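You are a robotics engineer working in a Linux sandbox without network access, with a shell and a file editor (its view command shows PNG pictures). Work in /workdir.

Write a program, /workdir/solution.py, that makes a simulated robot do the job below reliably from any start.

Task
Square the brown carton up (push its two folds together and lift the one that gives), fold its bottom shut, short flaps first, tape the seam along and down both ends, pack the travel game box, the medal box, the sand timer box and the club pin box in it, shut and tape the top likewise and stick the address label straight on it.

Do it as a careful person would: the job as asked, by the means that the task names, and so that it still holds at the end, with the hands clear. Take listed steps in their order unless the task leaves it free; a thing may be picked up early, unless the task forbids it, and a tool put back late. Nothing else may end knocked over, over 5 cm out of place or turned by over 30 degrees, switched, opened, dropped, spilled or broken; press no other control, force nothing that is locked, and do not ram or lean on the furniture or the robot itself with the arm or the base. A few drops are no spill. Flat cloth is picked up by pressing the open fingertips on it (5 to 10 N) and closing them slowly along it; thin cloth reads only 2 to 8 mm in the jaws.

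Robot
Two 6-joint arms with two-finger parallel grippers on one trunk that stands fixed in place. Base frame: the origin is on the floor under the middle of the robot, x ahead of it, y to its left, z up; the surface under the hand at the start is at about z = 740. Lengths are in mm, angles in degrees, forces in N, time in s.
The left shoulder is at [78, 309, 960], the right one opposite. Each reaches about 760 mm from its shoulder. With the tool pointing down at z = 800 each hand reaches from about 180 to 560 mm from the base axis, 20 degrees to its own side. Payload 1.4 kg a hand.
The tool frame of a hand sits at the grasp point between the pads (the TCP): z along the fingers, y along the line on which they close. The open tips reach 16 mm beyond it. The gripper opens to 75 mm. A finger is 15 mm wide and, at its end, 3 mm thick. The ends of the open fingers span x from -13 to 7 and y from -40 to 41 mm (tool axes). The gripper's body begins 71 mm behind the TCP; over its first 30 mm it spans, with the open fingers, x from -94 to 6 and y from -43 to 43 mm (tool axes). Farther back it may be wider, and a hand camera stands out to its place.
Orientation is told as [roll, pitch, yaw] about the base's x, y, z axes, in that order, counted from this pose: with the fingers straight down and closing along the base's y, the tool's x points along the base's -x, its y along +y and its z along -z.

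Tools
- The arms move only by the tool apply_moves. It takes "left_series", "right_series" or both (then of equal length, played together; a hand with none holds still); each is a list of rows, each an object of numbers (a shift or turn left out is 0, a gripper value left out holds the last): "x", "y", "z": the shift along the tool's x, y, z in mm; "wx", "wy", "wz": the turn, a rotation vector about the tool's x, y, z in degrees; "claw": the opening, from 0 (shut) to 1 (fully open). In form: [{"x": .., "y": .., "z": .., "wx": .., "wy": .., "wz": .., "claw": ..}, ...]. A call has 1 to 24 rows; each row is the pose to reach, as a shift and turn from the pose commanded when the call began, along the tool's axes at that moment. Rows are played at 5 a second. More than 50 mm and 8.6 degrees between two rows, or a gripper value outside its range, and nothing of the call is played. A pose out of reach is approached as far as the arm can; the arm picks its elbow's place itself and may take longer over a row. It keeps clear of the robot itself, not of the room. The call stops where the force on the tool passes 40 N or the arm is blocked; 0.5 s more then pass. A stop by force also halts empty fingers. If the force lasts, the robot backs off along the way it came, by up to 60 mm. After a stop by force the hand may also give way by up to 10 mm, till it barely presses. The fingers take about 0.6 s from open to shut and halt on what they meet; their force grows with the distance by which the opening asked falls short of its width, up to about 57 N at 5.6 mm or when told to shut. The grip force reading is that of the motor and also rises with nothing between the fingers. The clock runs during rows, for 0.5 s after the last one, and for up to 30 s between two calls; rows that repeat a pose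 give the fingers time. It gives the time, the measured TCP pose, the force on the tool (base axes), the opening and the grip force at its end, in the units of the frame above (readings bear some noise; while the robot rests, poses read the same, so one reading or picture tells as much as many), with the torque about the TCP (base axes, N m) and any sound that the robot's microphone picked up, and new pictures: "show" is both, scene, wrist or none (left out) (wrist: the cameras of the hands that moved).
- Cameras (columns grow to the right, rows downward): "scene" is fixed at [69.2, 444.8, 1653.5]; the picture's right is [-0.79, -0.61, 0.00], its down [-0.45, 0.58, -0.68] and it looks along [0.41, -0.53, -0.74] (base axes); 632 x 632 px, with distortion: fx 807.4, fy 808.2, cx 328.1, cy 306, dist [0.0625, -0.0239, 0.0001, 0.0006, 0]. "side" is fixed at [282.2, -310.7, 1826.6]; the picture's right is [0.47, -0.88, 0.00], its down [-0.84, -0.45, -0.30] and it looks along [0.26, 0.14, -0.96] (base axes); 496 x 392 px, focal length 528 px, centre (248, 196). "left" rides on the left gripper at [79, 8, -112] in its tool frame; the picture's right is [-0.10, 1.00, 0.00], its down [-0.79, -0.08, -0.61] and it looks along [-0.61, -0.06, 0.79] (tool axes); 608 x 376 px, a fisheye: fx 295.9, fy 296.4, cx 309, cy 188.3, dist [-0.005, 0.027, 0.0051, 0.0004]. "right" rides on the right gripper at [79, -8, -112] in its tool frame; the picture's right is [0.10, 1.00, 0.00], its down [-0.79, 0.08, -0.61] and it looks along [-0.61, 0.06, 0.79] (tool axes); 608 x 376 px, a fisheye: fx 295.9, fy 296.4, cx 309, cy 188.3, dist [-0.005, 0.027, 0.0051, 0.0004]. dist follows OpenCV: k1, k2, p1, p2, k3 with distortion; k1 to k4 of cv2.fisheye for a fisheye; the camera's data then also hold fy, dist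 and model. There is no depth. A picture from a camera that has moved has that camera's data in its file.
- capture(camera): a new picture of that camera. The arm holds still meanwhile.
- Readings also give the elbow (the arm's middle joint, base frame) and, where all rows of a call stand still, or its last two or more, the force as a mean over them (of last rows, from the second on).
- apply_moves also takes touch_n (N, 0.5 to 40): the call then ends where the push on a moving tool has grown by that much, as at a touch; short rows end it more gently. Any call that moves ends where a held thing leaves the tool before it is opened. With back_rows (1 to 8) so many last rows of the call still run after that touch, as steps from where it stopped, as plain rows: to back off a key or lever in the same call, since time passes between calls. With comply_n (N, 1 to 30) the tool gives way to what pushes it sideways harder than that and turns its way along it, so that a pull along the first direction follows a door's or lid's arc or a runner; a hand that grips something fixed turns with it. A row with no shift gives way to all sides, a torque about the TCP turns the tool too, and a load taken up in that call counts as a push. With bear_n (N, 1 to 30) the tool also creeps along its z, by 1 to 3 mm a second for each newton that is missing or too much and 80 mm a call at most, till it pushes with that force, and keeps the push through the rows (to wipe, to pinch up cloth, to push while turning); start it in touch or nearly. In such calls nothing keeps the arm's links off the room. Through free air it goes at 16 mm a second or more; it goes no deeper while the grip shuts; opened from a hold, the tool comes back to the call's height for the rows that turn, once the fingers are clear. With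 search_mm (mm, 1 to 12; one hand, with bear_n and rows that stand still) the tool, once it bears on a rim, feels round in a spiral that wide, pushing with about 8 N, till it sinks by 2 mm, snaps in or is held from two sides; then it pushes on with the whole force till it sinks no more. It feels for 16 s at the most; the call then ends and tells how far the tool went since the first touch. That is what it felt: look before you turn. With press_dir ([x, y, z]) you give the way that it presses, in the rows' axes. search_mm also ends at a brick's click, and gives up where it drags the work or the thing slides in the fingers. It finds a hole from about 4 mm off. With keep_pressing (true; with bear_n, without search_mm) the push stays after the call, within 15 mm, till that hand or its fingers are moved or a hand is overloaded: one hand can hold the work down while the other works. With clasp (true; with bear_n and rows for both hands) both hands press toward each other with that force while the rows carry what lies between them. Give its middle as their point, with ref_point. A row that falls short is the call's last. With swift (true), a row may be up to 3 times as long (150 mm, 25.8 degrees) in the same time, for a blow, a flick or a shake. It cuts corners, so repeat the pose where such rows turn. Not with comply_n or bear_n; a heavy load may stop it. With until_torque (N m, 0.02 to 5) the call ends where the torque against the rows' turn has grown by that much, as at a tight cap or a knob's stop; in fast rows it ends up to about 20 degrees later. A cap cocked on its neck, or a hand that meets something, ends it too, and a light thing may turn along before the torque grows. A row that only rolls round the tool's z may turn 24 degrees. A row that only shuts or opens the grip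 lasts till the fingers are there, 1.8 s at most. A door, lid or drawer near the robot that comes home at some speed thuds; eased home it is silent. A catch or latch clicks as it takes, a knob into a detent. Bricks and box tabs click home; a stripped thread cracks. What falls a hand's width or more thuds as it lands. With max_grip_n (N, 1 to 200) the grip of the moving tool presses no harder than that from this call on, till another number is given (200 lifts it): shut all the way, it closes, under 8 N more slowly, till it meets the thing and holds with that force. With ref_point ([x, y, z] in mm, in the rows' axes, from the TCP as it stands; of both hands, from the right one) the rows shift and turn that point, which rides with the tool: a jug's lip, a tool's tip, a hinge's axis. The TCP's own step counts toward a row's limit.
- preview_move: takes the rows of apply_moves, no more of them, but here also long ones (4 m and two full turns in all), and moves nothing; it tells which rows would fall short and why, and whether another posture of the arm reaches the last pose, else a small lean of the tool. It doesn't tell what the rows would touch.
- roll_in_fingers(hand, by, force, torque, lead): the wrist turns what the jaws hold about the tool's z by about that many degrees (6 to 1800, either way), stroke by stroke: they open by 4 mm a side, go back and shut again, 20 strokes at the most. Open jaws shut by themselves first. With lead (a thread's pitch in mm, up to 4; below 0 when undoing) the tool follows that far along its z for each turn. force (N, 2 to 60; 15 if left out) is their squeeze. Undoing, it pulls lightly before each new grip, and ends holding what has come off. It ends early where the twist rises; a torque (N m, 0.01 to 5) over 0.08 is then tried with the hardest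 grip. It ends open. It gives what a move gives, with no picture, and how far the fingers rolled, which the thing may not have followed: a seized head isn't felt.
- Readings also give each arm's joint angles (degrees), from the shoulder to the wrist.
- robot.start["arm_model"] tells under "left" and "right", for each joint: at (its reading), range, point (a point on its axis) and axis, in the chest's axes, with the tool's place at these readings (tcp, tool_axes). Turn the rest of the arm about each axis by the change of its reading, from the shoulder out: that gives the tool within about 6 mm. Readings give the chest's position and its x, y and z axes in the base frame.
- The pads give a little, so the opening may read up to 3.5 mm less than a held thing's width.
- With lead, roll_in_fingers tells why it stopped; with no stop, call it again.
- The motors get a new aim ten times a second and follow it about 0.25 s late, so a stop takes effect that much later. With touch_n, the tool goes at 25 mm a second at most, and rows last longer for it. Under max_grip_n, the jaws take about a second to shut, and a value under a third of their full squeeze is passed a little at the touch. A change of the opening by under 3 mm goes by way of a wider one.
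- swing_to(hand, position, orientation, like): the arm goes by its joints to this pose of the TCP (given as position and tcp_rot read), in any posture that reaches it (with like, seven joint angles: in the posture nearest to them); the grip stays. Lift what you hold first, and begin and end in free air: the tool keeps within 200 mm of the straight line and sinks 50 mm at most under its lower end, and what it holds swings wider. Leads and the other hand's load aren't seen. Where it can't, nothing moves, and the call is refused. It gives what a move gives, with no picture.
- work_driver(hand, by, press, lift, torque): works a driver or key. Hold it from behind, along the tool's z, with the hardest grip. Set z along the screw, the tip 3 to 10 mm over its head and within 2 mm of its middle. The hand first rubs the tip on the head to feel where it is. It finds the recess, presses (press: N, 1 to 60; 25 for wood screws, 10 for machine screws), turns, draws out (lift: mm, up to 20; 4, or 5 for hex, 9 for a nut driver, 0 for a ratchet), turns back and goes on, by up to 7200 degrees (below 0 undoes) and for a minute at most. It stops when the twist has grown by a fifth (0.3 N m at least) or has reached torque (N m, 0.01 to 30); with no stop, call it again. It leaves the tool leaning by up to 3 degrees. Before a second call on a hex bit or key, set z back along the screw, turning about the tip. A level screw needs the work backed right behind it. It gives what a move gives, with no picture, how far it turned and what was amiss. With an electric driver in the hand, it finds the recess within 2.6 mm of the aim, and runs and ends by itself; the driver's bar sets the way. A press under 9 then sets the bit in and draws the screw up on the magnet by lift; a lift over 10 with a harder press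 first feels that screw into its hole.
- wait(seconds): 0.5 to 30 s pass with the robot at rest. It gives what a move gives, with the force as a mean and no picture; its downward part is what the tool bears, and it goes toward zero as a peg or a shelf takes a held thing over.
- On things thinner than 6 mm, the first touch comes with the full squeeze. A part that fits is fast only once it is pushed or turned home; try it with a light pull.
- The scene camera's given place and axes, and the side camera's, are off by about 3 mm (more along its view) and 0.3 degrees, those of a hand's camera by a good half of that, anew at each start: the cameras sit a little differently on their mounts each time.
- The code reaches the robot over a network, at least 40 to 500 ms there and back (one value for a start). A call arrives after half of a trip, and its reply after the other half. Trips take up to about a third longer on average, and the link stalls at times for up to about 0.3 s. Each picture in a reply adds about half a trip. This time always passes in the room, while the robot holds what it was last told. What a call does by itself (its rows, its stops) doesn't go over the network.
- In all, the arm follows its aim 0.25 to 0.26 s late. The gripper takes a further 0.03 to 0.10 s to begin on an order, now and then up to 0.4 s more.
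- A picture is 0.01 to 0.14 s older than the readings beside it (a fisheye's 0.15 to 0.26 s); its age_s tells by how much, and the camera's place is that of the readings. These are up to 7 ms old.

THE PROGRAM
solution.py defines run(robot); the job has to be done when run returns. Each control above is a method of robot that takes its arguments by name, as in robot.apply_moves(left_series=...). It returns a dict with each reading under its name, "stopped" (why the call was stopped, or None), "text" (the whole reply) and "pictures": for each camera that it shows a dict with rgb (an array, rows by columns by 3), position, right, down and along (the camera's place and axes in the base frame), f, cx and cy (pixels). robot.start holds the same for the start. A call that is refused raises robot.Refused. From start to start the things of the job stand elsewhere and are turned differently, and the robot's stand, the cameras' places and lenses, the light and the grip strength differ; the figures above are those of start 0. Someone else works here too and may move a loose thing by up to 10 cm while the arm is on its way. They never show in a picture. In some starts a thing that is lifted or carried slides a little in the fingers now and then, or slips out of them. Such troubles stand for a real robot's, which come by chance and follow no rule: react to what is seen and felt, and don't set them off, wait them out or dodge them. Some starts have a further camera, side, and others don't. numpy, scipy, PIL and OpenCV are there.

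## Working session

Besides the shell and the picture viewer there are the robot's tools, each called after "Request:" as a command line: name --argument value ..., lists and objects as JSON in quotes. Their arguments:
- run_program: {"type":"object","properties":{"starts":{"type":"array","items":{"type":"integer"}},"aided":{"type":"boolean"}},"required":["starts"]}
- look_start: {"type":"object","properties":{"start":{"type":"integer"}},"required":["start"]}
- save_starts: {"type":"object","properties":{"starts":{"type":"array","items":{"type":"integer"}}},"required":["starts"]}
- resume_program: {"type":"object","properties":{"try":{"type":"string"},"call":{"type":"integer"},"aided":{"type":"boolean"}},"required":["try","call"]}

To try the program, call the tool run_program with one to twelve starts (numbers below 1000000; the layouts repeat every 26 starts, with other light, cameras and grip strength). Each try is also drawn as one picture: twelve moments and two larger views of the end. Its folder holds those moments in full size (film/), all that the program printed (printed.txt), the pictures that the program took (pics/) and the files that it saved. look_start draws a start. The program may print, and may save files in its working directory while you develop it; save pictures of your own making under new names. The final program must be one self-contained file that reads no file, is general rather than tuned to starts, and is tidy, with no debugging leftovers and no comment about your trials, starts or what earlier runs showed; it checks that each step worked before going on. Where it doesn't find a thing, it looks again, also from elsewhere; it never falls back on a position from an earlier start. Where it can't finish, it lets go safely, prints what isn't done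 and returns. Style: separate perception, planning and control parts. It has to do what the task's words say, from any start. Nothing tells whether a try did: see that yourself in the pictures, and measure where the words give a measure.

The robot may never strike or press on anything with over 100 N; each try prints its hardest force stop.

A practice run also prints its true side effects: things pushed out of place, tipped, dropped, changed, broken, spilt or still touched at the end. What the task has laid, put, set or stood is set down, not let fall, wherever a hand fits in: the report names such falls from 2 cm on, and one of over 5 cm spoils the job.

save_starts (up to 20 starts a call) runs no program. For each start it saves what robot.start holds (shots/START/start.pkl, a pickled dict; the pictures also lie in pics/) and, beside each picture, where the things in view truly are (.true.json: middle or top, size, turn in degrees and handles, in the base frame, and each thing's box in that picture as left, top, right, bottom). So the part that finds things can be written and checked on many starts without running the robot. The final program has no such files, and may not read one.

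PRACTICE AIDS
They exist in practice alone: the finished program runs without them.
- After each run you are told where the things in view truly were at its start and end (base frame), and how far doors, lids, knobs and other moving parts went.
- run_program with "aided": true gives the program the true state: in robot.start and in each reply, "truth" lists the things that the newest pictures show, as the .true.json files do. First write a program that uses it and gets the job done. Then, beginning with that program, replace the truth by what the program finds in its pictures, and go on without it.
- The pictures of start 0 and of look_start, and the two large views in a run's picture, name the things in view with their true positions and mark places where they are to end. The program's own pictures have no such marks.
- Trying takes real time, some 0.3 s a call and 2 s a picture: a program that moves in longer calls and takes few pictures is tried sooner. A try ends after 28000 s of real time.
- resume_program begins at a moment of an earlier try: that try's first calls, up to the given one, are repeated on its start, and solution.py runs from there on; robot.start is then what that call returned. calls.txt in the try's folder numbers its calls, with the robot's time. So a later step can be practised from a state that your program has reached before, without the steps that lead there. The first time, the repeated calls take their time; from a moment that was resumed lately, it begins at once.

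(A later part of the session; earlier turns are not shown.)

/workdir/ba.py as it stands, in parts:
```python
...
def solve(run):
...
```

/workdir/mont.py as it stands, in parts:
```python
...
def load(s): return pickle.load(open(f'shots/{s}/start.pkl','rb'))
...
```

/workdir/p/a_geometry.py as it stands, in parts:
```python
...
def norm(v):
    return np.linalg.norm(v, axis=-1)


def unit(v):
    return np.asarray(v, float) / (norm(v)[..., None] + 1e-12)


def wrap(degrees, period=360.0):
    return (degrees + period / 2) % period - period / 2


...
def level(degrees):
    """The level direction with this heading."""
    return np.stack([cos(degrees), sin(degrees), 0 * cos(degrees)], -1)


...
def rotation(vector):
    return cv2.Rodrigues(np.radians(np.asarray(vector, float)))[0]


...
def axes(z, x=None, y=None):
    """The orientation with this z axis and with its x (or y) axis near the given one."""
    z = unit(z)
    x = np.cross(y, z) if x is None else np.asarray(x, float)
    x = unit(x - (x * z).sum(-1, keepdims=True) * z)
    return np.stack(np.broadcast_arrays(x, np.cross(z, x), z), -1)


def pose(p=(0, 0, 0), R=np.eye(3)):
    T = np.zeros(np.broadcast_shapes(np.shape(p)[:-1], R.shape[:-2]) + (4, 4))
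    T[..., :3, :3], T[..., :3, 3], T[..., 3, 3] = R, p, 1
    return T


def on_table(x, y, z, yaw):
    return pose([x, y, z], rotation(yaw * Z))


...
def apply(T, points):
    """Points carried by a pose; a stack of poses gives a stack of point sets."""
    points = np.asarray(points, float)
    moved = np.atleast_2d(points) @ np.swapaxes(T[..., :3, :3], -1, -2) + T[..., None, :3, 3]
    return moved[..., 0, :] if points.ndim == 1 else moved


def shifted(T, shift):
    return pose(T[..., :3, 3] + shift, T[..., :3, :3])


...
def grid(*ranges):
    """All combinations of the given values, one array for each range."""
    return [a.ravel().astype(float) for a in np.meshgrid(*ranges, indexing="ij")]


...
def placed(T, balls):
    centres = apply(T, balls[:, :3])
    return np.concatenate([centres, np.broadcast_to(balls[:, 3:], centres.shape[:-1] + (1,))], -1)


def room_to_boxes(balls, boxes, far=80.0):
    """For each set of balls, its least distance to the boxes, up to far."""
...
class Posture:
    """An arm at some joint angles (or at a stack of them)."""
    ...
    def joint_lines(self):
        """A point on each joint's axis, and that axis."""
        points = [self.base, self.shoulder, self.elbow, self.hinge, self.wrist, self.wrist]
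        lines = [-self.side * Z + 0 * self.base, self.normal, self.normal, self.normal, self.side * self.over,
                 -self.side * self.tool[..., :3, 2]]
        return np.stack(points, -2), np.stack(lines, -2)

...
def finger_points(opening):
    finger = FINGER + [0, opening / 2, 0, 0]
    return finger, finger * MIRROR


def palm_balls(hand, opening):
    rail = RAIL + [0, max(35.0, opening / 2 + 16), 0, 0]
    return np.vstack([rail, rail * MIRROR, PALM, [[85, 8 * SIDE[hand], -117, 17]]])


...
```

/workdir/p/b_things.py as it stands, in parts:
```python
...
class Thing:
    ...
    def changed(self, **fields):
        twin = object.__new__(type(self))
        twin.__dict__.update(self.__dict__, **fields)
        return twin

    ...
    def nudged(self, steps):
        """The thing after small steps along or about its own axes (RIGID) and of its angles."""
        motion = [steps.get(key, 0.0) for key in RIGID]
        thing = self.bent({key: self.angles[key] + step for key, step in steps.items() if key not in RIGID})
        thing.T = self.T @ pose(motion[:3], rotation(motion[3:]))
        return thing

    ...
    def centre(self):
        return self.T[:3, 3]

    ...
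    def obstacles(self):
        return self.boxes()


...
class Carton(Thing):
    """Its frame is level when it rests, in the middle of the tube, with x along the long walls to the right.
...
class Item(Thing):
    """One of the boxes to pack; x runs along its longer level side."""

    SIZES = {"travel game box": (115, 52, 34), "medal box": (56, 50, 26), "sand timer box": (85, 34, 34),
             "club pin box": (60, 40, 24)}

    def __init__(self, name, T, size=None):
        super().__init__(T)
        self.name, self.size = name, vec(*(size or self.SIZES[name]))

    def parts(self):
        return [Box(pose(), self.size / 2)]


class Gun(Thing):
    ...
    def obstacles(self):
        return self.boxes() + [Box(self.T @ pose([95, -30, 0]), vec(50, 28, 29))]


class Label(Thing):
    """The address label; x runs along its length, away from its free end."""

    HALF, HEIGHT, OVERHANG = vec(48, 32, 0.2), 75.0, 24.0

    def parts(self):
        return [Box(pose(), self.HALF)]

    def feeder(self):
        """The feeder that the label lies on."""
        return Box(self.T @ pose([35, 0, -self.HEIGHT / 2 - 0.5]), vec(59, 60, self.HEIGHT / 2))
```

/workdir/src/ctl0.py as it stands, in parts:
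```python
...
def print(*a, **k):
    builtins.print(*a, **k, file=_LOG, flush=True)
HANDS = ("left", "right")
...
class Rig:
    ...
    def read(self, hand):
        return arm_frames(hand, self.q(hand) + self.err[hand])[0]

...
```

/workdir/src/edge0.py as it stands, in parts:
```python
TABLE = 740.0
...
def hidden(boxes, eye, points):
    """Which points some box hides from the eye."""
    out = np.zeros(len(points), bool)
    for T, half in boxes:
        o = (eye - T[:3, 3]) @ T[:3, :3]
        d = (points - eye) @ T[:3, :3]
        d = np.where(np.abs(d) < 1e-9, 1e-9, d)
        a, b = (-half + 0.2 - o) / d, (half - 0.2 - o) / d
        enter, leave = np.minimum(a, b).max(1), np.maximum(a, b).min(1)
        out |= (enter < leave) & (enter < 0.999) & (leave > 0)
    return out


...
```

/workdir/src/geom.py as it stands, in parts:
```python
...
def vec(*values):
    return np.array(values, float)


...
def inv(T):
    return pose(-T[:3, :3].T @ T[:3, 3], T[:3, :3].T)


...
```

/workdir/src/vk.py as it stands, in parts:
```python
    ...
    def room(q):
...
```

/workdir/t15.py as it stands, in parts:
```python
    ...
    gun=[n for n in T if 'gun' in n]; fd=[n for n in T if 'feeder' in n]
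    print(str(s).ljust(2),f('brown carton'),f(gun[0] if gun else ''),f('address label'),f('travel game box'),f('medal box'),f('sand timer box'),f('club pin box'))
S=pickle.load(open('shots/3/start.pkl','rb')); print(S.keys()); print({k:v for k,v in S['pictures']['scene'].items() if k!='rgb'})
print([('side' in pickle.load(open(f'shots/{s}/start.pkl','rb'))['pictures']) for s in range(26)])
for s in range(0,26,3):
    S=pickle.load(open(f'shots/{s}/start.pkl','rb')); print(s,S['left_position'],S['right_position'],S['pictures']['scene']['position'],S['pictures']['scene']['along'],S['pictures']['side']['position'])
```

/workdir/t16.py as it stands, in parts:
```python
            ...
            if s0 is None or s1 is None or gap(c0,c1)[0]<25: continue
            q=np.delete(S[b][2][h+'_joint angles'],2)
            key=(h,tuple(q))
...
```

View /workdir/view/a.jpg

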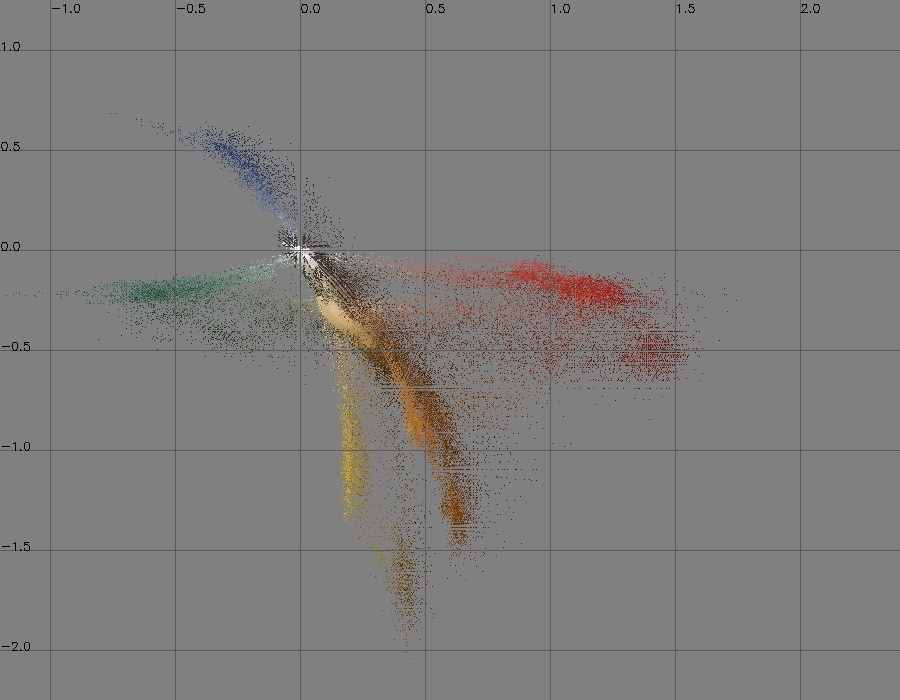

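```bash
cd /workdir && cat > p/c_perception.py <<'E'
# =============================================================================
# PERCEPTION: pictures
# =============================================================================
# Colours by u = log(red / green), v = log(blue / green) and the brightest channel.
COLOURS = {
    "green": lambda u, v, bright: (u < -0.22) & (v < 0.1) & (bright > 25),
    "blue": lambda u, v, bright: (v > 0.27) & (u < 0) & (bright > 40),
    "red": lambda u, v, bright: (u > 0.55) & (u > 0.35 - 0.75 * v) & (bright > 35),
    "yellow": lambda u, v, bright: (v < -0.68) & (u < 0.08 - 0.23 * v) & (bright > 50),
    "orange": lambda u, v, bright: (v < -0.66) & (u > 0.08 - 0.23 * v) & (u < 0.35 - 0.75 * v) & (bright > 60),
    "brown": lambda u, v, bright: (v < -0.17) & (v > -1.0) & (u > 0.03) & (u < 0.65) & (bright > 25),
    "white": lambda u, v, bright: (np.abs(u) < 0.16) & (np.abs(v) < 0.2) & (bright > 130),
    "black": lambda u, v, bright: (np.abs(u) < 0.3) & (np.abs(v) < 0.4) & (bright < 85),
}
ITEM_COLOURS = {"travel game box": "green", "medal box": "blue", "sand timer box": "yellow", "club pin box": "red"}
DIRECTIONS = 8


class Calibration:
    """For each camera: how far its arm's six joints are off their readings, and how far it is off its mount."""

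    HAND_SPREAD = vec(1.5, 1.5, 1.5, 3, 3, 4, 1.5, 1.5, 1.5, 0.17, 0.17, 0.17)
    FIXED_SPREAD = vec(*[1e-3] * 6, 3, 3, 5, 0.3, 0.3, 0.3)

    def __init__(self):
        self.errors = {camera: np.zeros(12) for camera in (*HANDS, "scene", "side")}

    def spread(self, camera):
        return self.HAND_SPREAD if camera in HANDS else self.FIXED_SPREAD

    def joints(self, hand):
        return self.errors[hand][:6]


class View:
    """One picture, with its camera and the robot's state when it was taken."""

    def __init__(self, camera, picture, joints, shapes, calibration):
        self.camera, self.joints, self.shapes, self.calibration = camera, joints, shapes, calibration
        self.rgb = np.asarray(picture["rgb"])
        self.size = vec(self.rgb.shape[1], self.rgb.shape[0])
        self.focal, self.centre = vec(picture["f"], picture.get("fy", picture["f"])), vec(picture["cx"], picture["cy"])
        self.dist = np.asarray(picture.get("dist", np.zeros(5)), float)
        self.fisheye = picture.get("model") == "fisheye"
        self.mount = pose(picture["position"], axes(picture["along"], x=picture["right"]))
        if camera in HANDS:
            self.mount = inv(Posture(camera, joints[camera]).tool) @ self.mount
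        self.own_error = np.zeros(6)
        self.log = cv2.GaussianBlur(np.log(self.rgb.astype(np.float32) + 20), (0, 0), 1.0)
        self.masks, self.edge_maps = {}, None
        self.update()

    def camera_pose(self, joint_errors):
        error = self.calibration.errors[self.camera][6:] + self.own_error
        T = self.mount @ pose(error[:3], rotation(error[3:]))
        return Posture(self.camera, self.joints[self.camera] + joint_errors).tool @ T if self.camera in HANDS else T

    def update(self, remask=True):
        """Follow a change of the calibration."""
        self.T = self.camera_pose(self.calibration.errors[self.camera][:6])
        self.eye = self.T[:3, 3]
        if remask:
            self.blind = self.robot_mask()

    def project(self, points, T=None):
        """The pixels of points; far outside the picture for what lies behind the camera."""
        T = self.T if T is None else T
        x, y, z = np.moveaxis((points - T[..., None, :3, 3]) @ T[..., :3, :3], -1, 0)
        k = self.dist
        if self.fisheye:
            r = np.hypot(x, y) + 1e-9
            angle = np.arctan2(r, z)
            a2 = np.minimum(angle * angle, 2.0)
            scale = angle * (1 + a2 * (k[0] + a2 * (k[1] + a2 * (k[2] + a2 * k[3])))) / r
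            u, v = x * scale, y * scale
        else:
            x, y = x / np.maximum(z, 1.0), y / np.maximum(z, 1.0)
            r2 = np.minimum(x * x + y * y, 1.0)
            scale = 1 + r2 * (k[0] + r2 * (k[1] + r2 * k[4]))
            u = x * scale + 2 * k[2] * x * y + k[3] * (r2 + 2 * x * x)
            v = y * scale + 2 * k[3] * x * y + k[2] * (r2 + 2 * y * y)
        return np.stack([u, v], -1) * self.focal + self.centre - 0.5

    def pixels_per_mm(self, points):
        return self.focal[0] / norm(points - self.eye)

    def robot_mask(self):
        """Where the robot hides the room, and the picture's rim."""
        mask = np.zeros(self.rgb.shape[:2], np.uint8)
        for hand in HANDS:
            posture = Posture(hand, self.joints[hand] + self.calibration.joints(hand))
            opening, held = self.shapes[hand]
            for finger in finger_points(opening):
                pixels = self.project(apply(posture.tool, finger[:, :3]))
                if np.all(np.abs(pixels - self.centre) < 1.2 * self.size):
                    cv2.fillConvexPoly(mask, cv2.convexHull(pixels.astype(np.int32)), 1)
            balls = np.vstack([placed(posture.tool, np.vstack([palm_balls(hand, opening), held])), posture.balls()])
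            balls = balls[(balls[:, :3] - self.eye) @ self.T[:3, 2] > balls[:, 3]]
            radii = (balls[:, 3] + (2 if hand == self.camera else 10)) * self.pixels_per_mm(balls[:, :3])
            for pixel, radius in zip(self.project(balls[:, :3]), radii):
                cv2.circle(mask, (int(pixel[0]), int(pixel[1])), int(1.1 * radius), 1, -1)
        if self.fisheye:
            mask[cv2.erode(np.uint8(self.rgb.max(2) < 12), np.ones((7, 7), np.uint8)) > 0] = 1
        mask[[0, -1]] = mask[:, [0, -1]] = 1
        return cv2.dilate(mask, np.ones((11, 11), np.uint8)) > 0

    def lookup(self, pixels):
        """Rows and columns of pixels, and which of them show the room."""
        index = np.clip(pixels + 0.5, 0, self.size - 1).astype(np.int32)
        rows, columns = index[..., 1], index[..., 0]
        return rows, columns, ~self.blind[rows, columns]

    def coloured(self, colour):
        if colour not in self.masks:
            smooth = cv2.GaussianBlur(self.rgb, (0, 0), 1.0).astype(np.float32)
            red, green, blue = np.moveaxis(np.log(smooth + 5), -1, 0)
            self.masks[colour] = COLOURS[colour](red - green, blue - green, smooth.max(2))
        return self.masks[colour]

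    def edge_distances(self):
        """For each direction, how far each pixel is from an edge that runs that way."""
        if self.edge_maps is None:
            dx, dy = (cv2.Sobel(self.log, cv2.CV_32F, a, b) * 125 for a, b in ((1, 0), (0, 1)))
            edges = cv2.Canny(dx.astype(np.int16), dy.astype(np.int16), 18, 32, L2gradient=True) > 0
            across = np.degrees(np.arctan2(2 * (dx * dy).sum(2), (dx * dx - dy * dy).sum(2))) / 2
            self.edge_maps = np.stack([
                np.uint8(np.minimum(250, cv2.distanceTransform(
                    np.uint8(~edges | (np.abs(wrap(across - 180 * k / DIRECTIONS, 180)) > 22)), cv2.DIST_L2, 3) * 4))
                for k in range(DIRECTIONS)])
        return self.edge_maps

    def normals(self, points, directions):
        """In the picture, the unit normals of edges through these points."""
        run = unit(self.project(points + directions) - self.project(points))
        return np.stack([run[:, 1], -run[:, 0]], -1)

    def edge_score(self, pixels, normals, slack):
        """How well edges expected at these pixels (a set or a stack of sets) are borne out, within slack pixels."""
        rows, columns, seen = self.lookup(pixels)
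        kind = np.round(np.arctan2(normals[:, 1], normals[:, 0]) / math.pi * DIRECTIONS).astype(int) % DIRECTIONS
        miss = self.edge_distances()[kind, rows, columns] / (4 * slack)
        return (seen * (np.maximum(0, 1 - miss * miss) - 0.25)).sum(-1)

    def colour_score(self, pixels, colour):
        rows, columns, seen = self.lookup(pixels)
        return (seen * (self.coloured(colour)[rows, columns] - 0.5)).sum(-1)

    def nearest_edges(self, pixels, normals, radius):
        """How far along its normal the best edge lies from each pixel; NaN where there is none."""
        steps = np.arange(-radius - 1.5, radius + 1.6, 0.5)
        line = pixels[:, None] + normals[:, None] * steps[:, None]
        sideways = normals[:, None, ::-1] * [1, -1]
        profile = sum(cv2.remap(self.log, np.float32(line + aside * sideways), None, cv2.INTER_LINEAR,
                                borderMode=cv2.BORDER_REPLICATE) for aside in (-1.5, 0, 1.5)) / 3
        strength = norm(profile[:, 4:] - profile[:, :-4])
        before, here, after = strength[:, :-2], strength[:, 1:-1], strength[:, 2:]
        steps = steps[3:-3]
        peaks = (here >= before) & (here > after) & (here > 0.055) & self.lookup(line[:, 3:-3])[2]
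        merit = peaks * np.minimum(here, 0.2) * np.exp(-(steps / radius) ** 2)
        best = np.arange(len(pixels)), merit.argmax(1)
        fraction = (before - after)[best] / np.minimum((before - 2 * here + after)[best], -1e-6)
        return np.where(merit[best] > 0, steps[best[1]] + 0.25 * fraction, np.nan)


# =============================================================================
# PERCEPTION: matching shapes to pictures
# =============================================================================
def box_outline(box, eye, step):
    """Points and directions, in a box's frame, along the edges that show from the eye."""
    eye, half = apply(inv(box.T), eye), box.half
    points, directions = [np.zeros((0, 3))], [np.zeros((0, 3))]
    if box.round:
        radial = level(np.arange(0, 360, math.degrees(step / half[0])))
        for end in (-1, 1):
            shown = radial[(radial @ eye > half[0]) | (end * eye[2] > half[2])]
            if end * eye[2] > 0 or half[2] > 4:
                points.append(shown * half[0] + end * half[2] * Z)
                directions.append(np.cross(Z, shown))
        return np.vstack(points), np.vstack(directions)
    for k, sign_i, sign_j in itertools.product(range(3), (-1, 1), (-1, 1)):
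        i, j, count = (k + 1) % 3, (k + 2) % 3, int(2 * half[k] / step)
        faces = int(sign_i * eye[i] > half[i]) + int(sign_j * eye[j] > half[j])
        if count > 1 and (faces == 1 or (faces == 2 and min(half[i], half[j]) > 4)):
            line = np.tile(half, (count, 1))
            line[:, k] *= (2 * np.arange(count) + 1) / count - 1
            line[:, [i, j]] *= sign_i, sign_j
            points.append(line)
            directions.append(np.tile(np.eye(3)[k], (count, 1)))
    return np.vstack(points), np.vstack(directions)


def hidden(boxes, eye, points):
    """Which points some box hides from the eye."""
    frames = np.array([box.T for box in boxes])
    halves = np.array([box.half * ([0.8, 0.8, 1] if box.round else 1) - 0.15 for box in boxes])[:, None]
    start = (eye - frames[:, None, :3, 3]) @ frames[:, :3, :3]
    way = (points - eye) @ frames[:, :3, :3] + 1e-9
    a, b = (-halves - start) / way, (halves - start) / way
    enter, leave = np.minimum(a, b).max(2), np.maximum(a, b).min(2)
    return np.any((enter < leave) & (enter < 0.999) & (leave > 0), 0)


Outline = namedtuple("Outline", "points directions parts")


def outline(thing, view, screens=(), pitch=7.0):
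    """The visible edges of a thing, sampled about every pitch pixels. Screens are boxes that may hide them."""
    boxes = thing.boxes()
    edges = [box_outline(box, view.eye, np.clip(pitch / view.pixels_per_mm(box.T[:3, 3]), 3, 2 * pitch)) for box in boxes]
    points = np.vstack([apply(box.T, p) for box, (p, _) in zip(boxes, edges)])
    directions = np.vstack([d @ box.T[:3, :3].T for box, (_, d) in zip(boxes, edges)])
    parts = np.concatenate([np.full(len(p), i) for i, (p, _) in enumerate(edges)])
    shown = ~hidden([*boxes, *screens], view.eye, points)
    for i, box in enumerate(boxes):
        if not box.round:
            shown &= (parts == i) | np.any(np.abs(apply(inv(box.T), points)) > box.half + 0.3, 1)
    return Outline(points[shown], directions[shown], parts[shown])


def paint(thing):
    """Points on a thing, by the colour that they should have."""
    def patch(half, z=0.0, count=5):
        x, y = grid(*[np.linspace(-h, h, count) for h in half])
        return np.column_stack([x, y, z + 0 * x])

    if isinstance(thing, Item):
        spots = {ITEM_COLOURS[thing.name]: patch(thing.size[:2] / 2 - 4, thing.size[2] / 2 - 2)}
    elif isinstance(thing, Gun):
        ring = Gun.ROLL + 24 * Z + 46 * level(np.arange(0, 360, 20))
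        spots = {"orange": ring, "red": np.vstack([Gun.HANDLE + patch((55, 4), 12), Gun.ROLL + patch((18, 18), 25, 3)])}
    elif isinstance(thing, Label):
        beside = [[x, y, -1] for x in range(0, 90, 15) for y in (-46, 46)] + [[70, y, -1] for y in range(-30, 31, 12)]
        spots = {"white": patch(Label.HALF[:2] - 4), "black": np.array(beside, float)}
    else:
        spots = {"brown": np.vstack([apply(box.T, patch(0.7 * box.half[:2], count=2)) for box in thing.parts()])}
    return {colour: apply(thing.T, points) for colour, points in spots.items()}


def scores(thing, views, shifts, slack, screens=()):
    """How well the views bear the thing out at each of these shifts, within slack mm."""
    total = np.zeros(len(shifts))
    spots = paint(thing)
    for view in views:
        points, directions, _ = outline(thing, view, screens, pitch=10.0)
        total += view.edge_score(view.project(points + shifts[:, None]), view.normals(points, directions),
                                 1.5 + slack * view.pixels_per_mm(points))
        total += sum(view.colour_score(view.project(p + shifts[:, None]), colour) for colour, p in spots.items())
    return total


def sweep(thing, views, reach, step, turns, screens=()):
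    """The thing where it matches best, shifted by up to reach and turned by one of the turns; and its score."""
    x, y = grid(*[np.arange(-reach, reach + 0.1, step)] * 2)
    shifts = np.column_stack([x, y, 0 * x])[np.hypot(x, y) <= reach + step / 2]
    options = [thing.nudged({"rz": turn}) for turn in turns]
    table = np.array([scores(option, views, shifts, step, screens) for option in options])
    i, j = np.unravel_index(table.argmax(), table.shape)
    return options[i].changed(T=shifted(options[i].T, shifts[j])), table[i, j]


def best_of(options, views, slack, screens=()):
    return max(options, key=lambda option: scores(option, views, np.zeros((1, 3)), slack, screens)[0])


def edge_equations(thing, keys, view, radius, screens):
    """Misses of a thing's edges in a view, and their slopes for the thing's keys and the camera's twelve errors."""
    points, directions, parts = outline(thing, view, screens)
    seen = view.lookup(view.project(points))[2]
    points, directions, parts = points[seen], directions[seen], parts[seen]
    if not len(points):
        return np.zeros(0), np.zeros((0, len(keys))), np.zeros((0, 12))
    pixels, normals = view.project(points), view.normals(points, directions)
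    pull = np.column_stack([((view.project(points + 0.1 * e) - pixels) * normals).sum(1) * 10 for e in np.eye(3)])
    back = np.array([inv(box.T) for box in thing.boxes()])
    by_thing = np.zeros((len(points), len(keys)))
    for column, key in enumerate(keys):
        motion = (np.array([box.T for box in thing.nudged({key: 0.1}).boxes()]) @ back)[parts]
        moved = np.einsum("nij,nj->ni", motion[:, :3, :3], points) + motion[:, :3, 3]
        by_thing[:, column] = ((moved - points) * pull).sum(1) * 10
    by_camera = np.zeros((len(points), 12))
    by_camera[:, 6:9] = -pull @ view.T[:3, :3]
    by_camera[:, 9:] = -np.radians(np.cross(points - view.eye, pull) @ view.T[:3, :3])
    if view.camera in HANDS:
        anchors, lines = Posture(view.camera, view.joints[view.camera] + view.calibration.joints(view.camera)).joint_lines()
        by_camera[:, :6] = -np.radians((np.cross(points[:, None] - anchors, pull[:, None]) * lines).sum(2))
    return view.nearest_edges(pixels, normals, radius), by_thing, by_camera


def refine(things, spreads, views, radii, screens=(), calibrate=False):
    """Least squares on the edges of things in all views.

    spreads tells for each thing what may change, and by about how much. With calibrate, the cameras' errors are
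    fitted along with them.
    """
    things = list(things)
    cameras = sorted({view.camera for view in views})
    calibration = views[0].calibration
    priors = [vec(*spread.values()) for spread in spreads]
    priors += [calibration.spread(camera) if calibrate else np.full(12, 1e-4) for camera in cameras]
    priors += [np.repeat((1.0, 0.2) if view.camera in HANDS else (0.7, 0.06), 3) for view in views]
    values = [0 * prior for prior in priors[:len(things)]]
    values += [calibration.errors[camera] * calibrate for camera in cameras] + [view.own_error for view in views]
    ends = np.cumsum([0] + [len(prior) for prior in priors])
    block = [slice(a, b) for a, b in zip(ends, ends[1:])]
    firmness, state = np.concatenate(priors) ** -2, np.concatenate(values)
    for radius in radii:
        misses, slopes = [], []
        for (i, thing), (k, view) in itertools.product(enumerate(things), enumerate(views)):
            others = [box for other in things if other is not thing for box in other.boxes()]
            miss, by_thing, by_camera = edge_equations(thing, list(spreads[i]), view, radius, [*screens, *others])
            slope = np.zeros((len(miss), len(state)), np.float32)
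            slope[:, block[i]], slope[:, block[k - len(views)]] = by_thing, by_camera[:, 6:]
            slope[:, block[len(things) + cameras.index(view.camera)]] = by_camera
            misses.append(miss[np.isfinite(miss)])
            slopes.append(slope[np.isfinite(miss)])
        miss, slope, step = np.concatenate(misses), np.vstack(slopes).astype(float), 0 * state
        for scale in np.maximum(1.0, radius / vec(1, 2, 3, 4)):
            weighted = slope.T * (0.15 / (1 + ((miss - slope @ step) / scale) ** 2) ** 2)
            step = np.linalg.solve(weighted @ slope + np.diag(firmness), weighted @ miss - firmness * state)
        state = state + step
        things = [thing.nudged(dict(zip(spread, step[block[i]]))) for i, (thing, spread) in enumerate(zip(things, spreads))]
        if calibrate:
            calibration.errors.update({camera: state[block[len(things) + i]] for i, camera in enumerate(cameras)})
        for k, view in enumerate(views):
            view.own_error = state[block[k - len(views)]]
            view.update(remask=False)
    return things


def support(thing, views, screens=(), parts=None):
    """The share of a thing's visible outline (or of some of its parts') that lies on edges, and how much is visible."""
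    found = visible = 0
    for view in views:
        points, directions, owners = outline(thing, view, screens)
        seen = view.lookup(view.project(points))[2] & (True if parts is None else np.isin(owners, parts))
        if seen.any():
            miss = view.nearest_edges(view.project(points[seen]), view.normals(points[seen], directions[seen]), 4)
            found += np.sum(np.abs(miss) < 1.2 + 0.8 * view.pixels_per_mm(points[seen]))
            visible += seen.sum()
    return found / max(visible, 1), visible


def align(hand, things, views):
    """A first guess at an arm's joint errors: those that put the things' outlines on the edges in its views."""
    views = [view for view in views if view.camera == hand]
    outlines = [[np.vstack(field) for field in zip(*(outline(thing, view, pitch=12.0)[:2] for thing in things))]
                for view in views]
    random = np.random.default_rng(0)
    mean, covariance = np.zeros(6), np.diag(Calibration.HAND_SPREAD[:6] ** 2)
    for slack, count in ((16, 2000), (12, 600), (9, 400), (7, 300), (5, 300), (4, 300)):
        errors = random.multivariate_normal(mean, covariance, count)
        total = sum(view.edge_score(view.project(points, view.camera_pose(errors)), view.normals(points, directions), slack)
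                    for view, (points, directions) in zip(views, outlines))
        elite = errors[np.argsort(-total)[:25]]
        mean, covariance = elite.mean(0), 1.3 * np.cov(elite.T)
    views[0].calibration.errors[hand][:6] = mean


# =============================================================================
# PERCEPTION: finding things
# =============================================================================
CELL = 5.0
MAP_X, MAP_Y = np.arange(150, 900, CELL), np.arange(-850, 500, CELL)
LEVEL_SPREAD = {"x": 15.0, "y": 15.0, "rz": 8.0}
FINE = (7, 5, 4, 3, 3)


def map_points(height):
    x, y = np.meshgrid(MAP_X, MAP_Y, indexing="ij")
    return np.stack([x, y, np.full(x.shape, height)], -1)


def colour_map(views, colour, height):
    """Over the table at this height: the share of the views that show the colour; NaN where none sees."""
    hits = looks = 0
    for view in views:
        rows, columns, seen = view.lookup(view.project(map_points(height)))
        hits, looks = hits + (seen & view.coloured(colour)[rows, columns]), looks + seen
    return np.where(looks > 0, hits / np.maximum(looks, 1), np.nan)


def peaks(chart, size, count):
    """The middles of the strongest blobs of about this size in a map."""
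    smooth = cv2.GaussianBlur(np.float32(np.nan_to_num(chart)), (0, 0), size / 3 / CELL)
    top = (smooth == cv2.dilate(smooth, np.ones((9, 9), np.uint8))) & (smooth > max(0.08, 0.4 * smooth.max()))
    return [(MAP_X[i], MAP_Y[j]) for i, j in np.argwhere(top)[np.argsort(-smooth[top])[:count]]]


def off_boxes(boxes, height, margin):
    """The cells of the map that are clear of some boxes."""
    balls = np.concatenate([map_points(height), np.zeros((len(MAP_X), len(MAP_Y), 1))], -1)
    return room_to_boxes(balls[:, :, None], boxes) > margin


def confirmed(guesses, views, reach, turns, spread=LEVEL_SPREAD, screens=()):
    """The best match near the guesses, refined; None if the views do not bear it out."""
    matches = [sweep(guess, views, reach, 4, turns, screens) for guess in guesses]
    if not matches:
        return None
    thing, = refine([max(matches, key=lambda match: match[1])[0]], [spread], views, FINE, screens)
    share, visible = support(thing, views, screens)
    tint = sum(view.colour_score(view.project(points), colour) for view in views for colour, points in paint(thing).items())
    return thing if share > 0.45 and visible > 15 and tint > 0 else None


def find_flat_carton(views):
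    """The flat carton, anywhere on the table, with its longer top wall on the right."""
    middle = Carton(460, -240, -60)
    carton, _ = sweep(middle, views, 260, 13, range(-75, 76, 6))
    return confirmed([carton], views, 16, range(-6, 7, 2))


def find_gun(views, screens=()):
    top = TABLE + 2 * Gun.HEIGHT - 5
    hub, roll = (np.nan_to_num(colour_map(views, colour, top)) for colour in ("red", "orange"))
    chart = cv2.GaussianBlur(hub, (0, 0), 4) * cv2.GaussianBlur(roll, (0, 0), 8) * 8
    guesses = []
    for x, y in peaks(chart, 30, 2):
        turned = [Gun(on_table(x, y, TABLE + Gun.HEIGHT, yaw) @ pose(-Gun.ROLL)) for yaw in range(0, 360, 4)]
        guesses.append(best_of(turned, views, 6, screens))
    return confirmed(guesses, views, 12, (-4, -2, 0, 2, 4), screens=screens)


def find_label(views, screens=()):
    height = TABLE + Label.HEIGHT
    white, black = (np.nan_to_num(colour_map(views, colour, height)) for colour in ("white", "black"))
    wood = np.nan_to_num(colour_map(views, "brown", height))
    chart = 40 * np.prod([cv2.GaussianBlur(m, (0, 0), size) for m, size in ((white, 4), (black, 10), (wood, 22))], 0)
    guesses = [sweep(Label(on_table(x, y, height, 0)), views, 40, 8, range(-60, 61, 8), screens)[0]
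               for x, y in peaks(chart, 30, 3)]
    return confirmed(guesses, views, 8, (-4, -2, 0, 2, 4), {**LEVEL_SPREAD, "z": 2.0}, screens)


def find_item(name, views, ignored=(), screens=(), fallen=False):
    """A box lying anywhere on the table but in the ignored boxes; a fallen one may lie on any face."""
    a, b, c = Item.SIZES[name]
    guesses = []
    for size in [(a, b, c), (a, c, b), (b, c, a)] if fallen else [(a, b, c)]:
        chart = colour_map(views, ITEM_COLOURS[name], TABLE + size[2] - 5) * off_boxes(ignored, TABLE + 25, 20)
        for x, y in peaks(chart, size[1], 2):
            item = Item(name, on_table(x, y, TABLE + size[2] / 2, 0), size)
            guesses.append(sweep(item, views, 24, 6, range(0, 180, 10), screens)[0])
    return confirmed(guesses, views, 4, (-4, 0, 4), screens=screens)


E
cat > pu.py <<'E'
import sys,os,json,glob,pickle,time
for _f in sorted(glob.glob('/workdir/p/[a-y]_*.py')): exec(compile(open(_f).read(),_f,'exec'))
np.set_printoptions(precision=1,suppress=True,linewidth=180)
def show(ims,cols=2,scale=1):
    ims=[cv2.resize(i,None,fx=scale,fy=scale,interpolation=cv2.INTER_AREA if scale<1 else cv2.INTER_CUBIC) for i in ims]
    rows=[ims[i:i+cols] for i in range(0,len(ims),cols)]
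    rows=[np.hstack([np.pad(i,((0,max(j.shape[0] for j in r)-i.shape[0]),(0,0),(0,0))) for i in r]) for r in rows]
    W=max(r.shape[1] for r in rows)
    cv2.imwrite('/workdir/view/a.jpg',np.vstack([np.pad(r,((0,0),(0,W-r.shape[1]),(0,0))) for r in rows]),[cv2.IMWRITE_JPEG_QUALITY,90])
def overlay(v,things,zoom=1,mask=True,tag=''):
    im=cv2.resize(v.rgb[:,:,::-1].copy(),None,fx=zoom,fy=zoom,interpolation=cv2.INTER_CUBIC)
    if mask:
        cs,_=cv2.findContours(np.uint8(v.blind),cv2.RETR_LIST,cv2.CHAIN_APPROX_SIMPLE); cv2.drawContours(im,[(c*zoom).astype(np.int32) for c in cs],-1,(255,255,0),1)
    for t in things:
        if t is None: continue
        for u in (v.project(outline(t,v).points)+.5)*zoom-.5:
            if np.abs(u).max()<3000: cv2.circle(im,(int(u[0]*8),int(u[1]*8)),7,(255,0,255),-1,cv2.LINE_AA,3)
    cv2.putText(im,str(tag),(4,16),0,.55,(0,0,255),2)
    return im
def start_views(s,cams=('scene','side','left','right')):
    S=pickle.load(open(f'/workdir/shots/{s}/start.pkl','rb')); cal=Calibration()
    J={h:np.delete(S[h+'_joint angles'],2) for h in HANDS}
    return [View(c,S['pictures'][c],J,{h:(75,np.zeros((0,4))) for h in HANDS},cal) for c in cams]
def start_truth(s):
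    T={}
    for c in ('scene','side','left','right'): T.update({t['name']:t for t in json.load(open(f'/workdir/shots/{s%26}/pics/000_{c}.true.json'))['things']})
    return T
def true_place(T,n):
    if n not in T: return None
    t=T[n]; c=vec(*t['centre']); yaw=t['yaw']
    if n=='brown carton': c=c+75*level(yaw)
    if n=='address label': yaw+=90
    return c,yaw
def err(thing,T,n):
    if thing is None: return 'NONE'.ljust(12)
    p=true_place(T,n)
    if p is None: return '?'.ljust(12)
    d=thing.centre-p[0]; return f"{d[0]:3.0f},{d[1]:3.0f},{wrap(thing.yaw-p[1],180 if 'box' in n else 360):3.0f} "
E
cat > /tmp/t.py <<'E'
exec(open('/workdir/pu.py').read())
ims=[]
for s in eval(sys.argv[1]):
    V=start_views(s,('scene',)); T=start_truth(s); t0=time.time()
    c=find_flat_carton(V); t1=time.time(); g=find_gun(V); l=find_label(V); it=[find_item(n,V,g.obstacles() if g else []) for n in Item.SIZES]
    print(str(s).ljust(2),err(c,T,'brown carton'),'|',err(l,T,'address label'),'|',*[err(i,T,n) for i,n in zip(it,Item.SIZES)],'| gun',None if g is None else (g.centre[:2].round().tolist(),round(g.yaw)),f'{t1-t0:.1f} {time.time()-t1:.1f}')
    ims.append(overlay(V[0],[c,g,l]+it,tag=s))
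show(ims[:6],3,0.8)
E
python3 /tmp/t.py "range(26)"
```

```text
0    3, -5,  0  |   2, -5, -0  |   2, -4, -0    2, -5,  1    2, -4,  0   -8,  6,  1  | gun None 0.5 0.2
1   -1, -7,  1  |  82,-252, 26  | -40, 17, 88  NONE         NONE         NONE         | gun ([521.0, -597.0], 16) 0.4 0.3
2   -3, -9,  0  | NONE         |  -4,-10,  1   -4,-11, -0   -4,-13, -0  NONE         | gun ([435.0, -531.0], 6) 0.5 0.3
3    1,  8, -1  |  -1,  7,  1  |  -1,-15, -3  NONE         NONE         NONE         | gun ([562.0, -503.0], 1) 0.6 0.3
4   -2,  1, -0  |   0,  6, -1  |  -1,  6, -0   -7,  1,-87  NONE         NONE         | gun ([603.0, -596.0], 10) 0.5 0.3
5    1,-10,  0  |  -3, -4,  0  |  -4, -4, -0   -4, -5,  0   -4, -4,  0  NONE         | gun ([574.0, -477.0], 8) 0.6 0.3
6    2,  1, -1  |   5,  5,  2  |   0,  2,  0   -1,  3, -1   -8,-26, -3  NONE         | gun ([503.0, -561.0], 5) 0.5 0.3
7    4,  2, -0  | NONE         |  -3,-40,-18   10, -6, 79   -7,-13, 16   -3,-27, -3  | gun ([525.0, -465.0], 14) 0.6 0.3
8    3, -1, -0  |   4, -3, -1  |   4, -1,  0    5, -2, -0    3,  0,  0   -5, 13,  1  | gun None 0.4 0.3
9    2,  3,  0  |   1,  2, -0  |   1,  2,  0   -1,  6,-90  NONE           1,  2,  0  | gun None 0.6 0.2
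10   0,  4, -0  | 293,-476,-11  | NONE           3,  5, -0  NONE         NONE         | gun ([599.0, -663.0], 26) 0.5 0.3
11   1, -2, -1  |   1, -2,  1  |   1, -3, -1    1, -3, -1  NONE           1, -4, -2  | gun ([515.0, -539.0], 11) 0.5 0.3
12   4,-11, -1  |   1, -5, -1  |  -1, -5,  0    0, -4, -2   -0, -5,  1   -1, -6,  2  | gun None 0.4 0.3
13  -4, -7, -0  |  -2, -6, -0  |  -3, -7,  1   -1, -6, -1   -2, -6,  0   -3, -8, -3  | gun ([518.0, -631.0], 21) 0.4 0.4
14   2, -1,  1  |  -0, -0,  1  | NONE           1, -2,  1   -0, -2, -0    0, -3, -1  | gun ([469.0, -536.0], 10) 0.6 0.3
15  10,  1, -0  | NONE         | NONE          11, -6,-89  NONE         NONE         | gun ([629.0, -626.0], 13) 0.5 0.3
16   5,  0, -1  |  -2, -3, -0  |  10, 20, -1    7, -1,  1    7,  1, -1    5,  6, -1  | gun ([540.0, -585.0], 5) 0.5 0.4
17 -12,  3, -1  |  -9, -1, -1  | -11, -0,  0   -9,  2,  0   -8,  0, -0  -10,  3, -1  | gun None 0.5 0.2
18  -3,  3, -1  |  -4,  6,  1  |  -5,  3, -0   -4,  3, -1   -6,  4,  0   -6,  6,  1  | gun ([568.0, -618.0], 11) 0.5 0.4
19   1,  4, -2  |   2,  1,  1  |   3, -0,  0    1,  1, -1    2,-15,-21  NONE         | gun ([415.0, -578.0], 10) 0.5 0.3
20 ?            |   4, -6,  0  |   4, -6, -0    5, -6,  0   -6,-24, 16   15,-25, -1  | gun ([512.0, -567.0], 11) 0.5 0.3
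21  -4, -4, -0  | NONE         |  -3, -5, -1   -3, -5, -1    5,-41,-86   -3,-23,-23  | gun ([496.0, -611.0], 8) 0.5 0.4
22   1, -6,  1  |   1, -1, -0  |   0, -1,  0  NONE         NONE          -0, -1, -0  | gun None 0.5 0.3
23   0,  6, -0  |  -1,  5,  0  |  -0,  4, -0    1,  4, -2  NONE           0,  4,  0  | gun None 0.4 0.3
24  -3, -3,  0  |  -4, -4,  0  |  -2, -5,  0   -1, -6,-82   -2,-10, 10   -3,-25,-14  | gun ([576.0, -452.0], 33) 0.5 0.4
25  -3,  3, -0  | NONE         |  -5,  3, -0  NONE          -5,  2, -0  NONE         | gun ([448.0, -495.0], -1) 0.5 0.3
```

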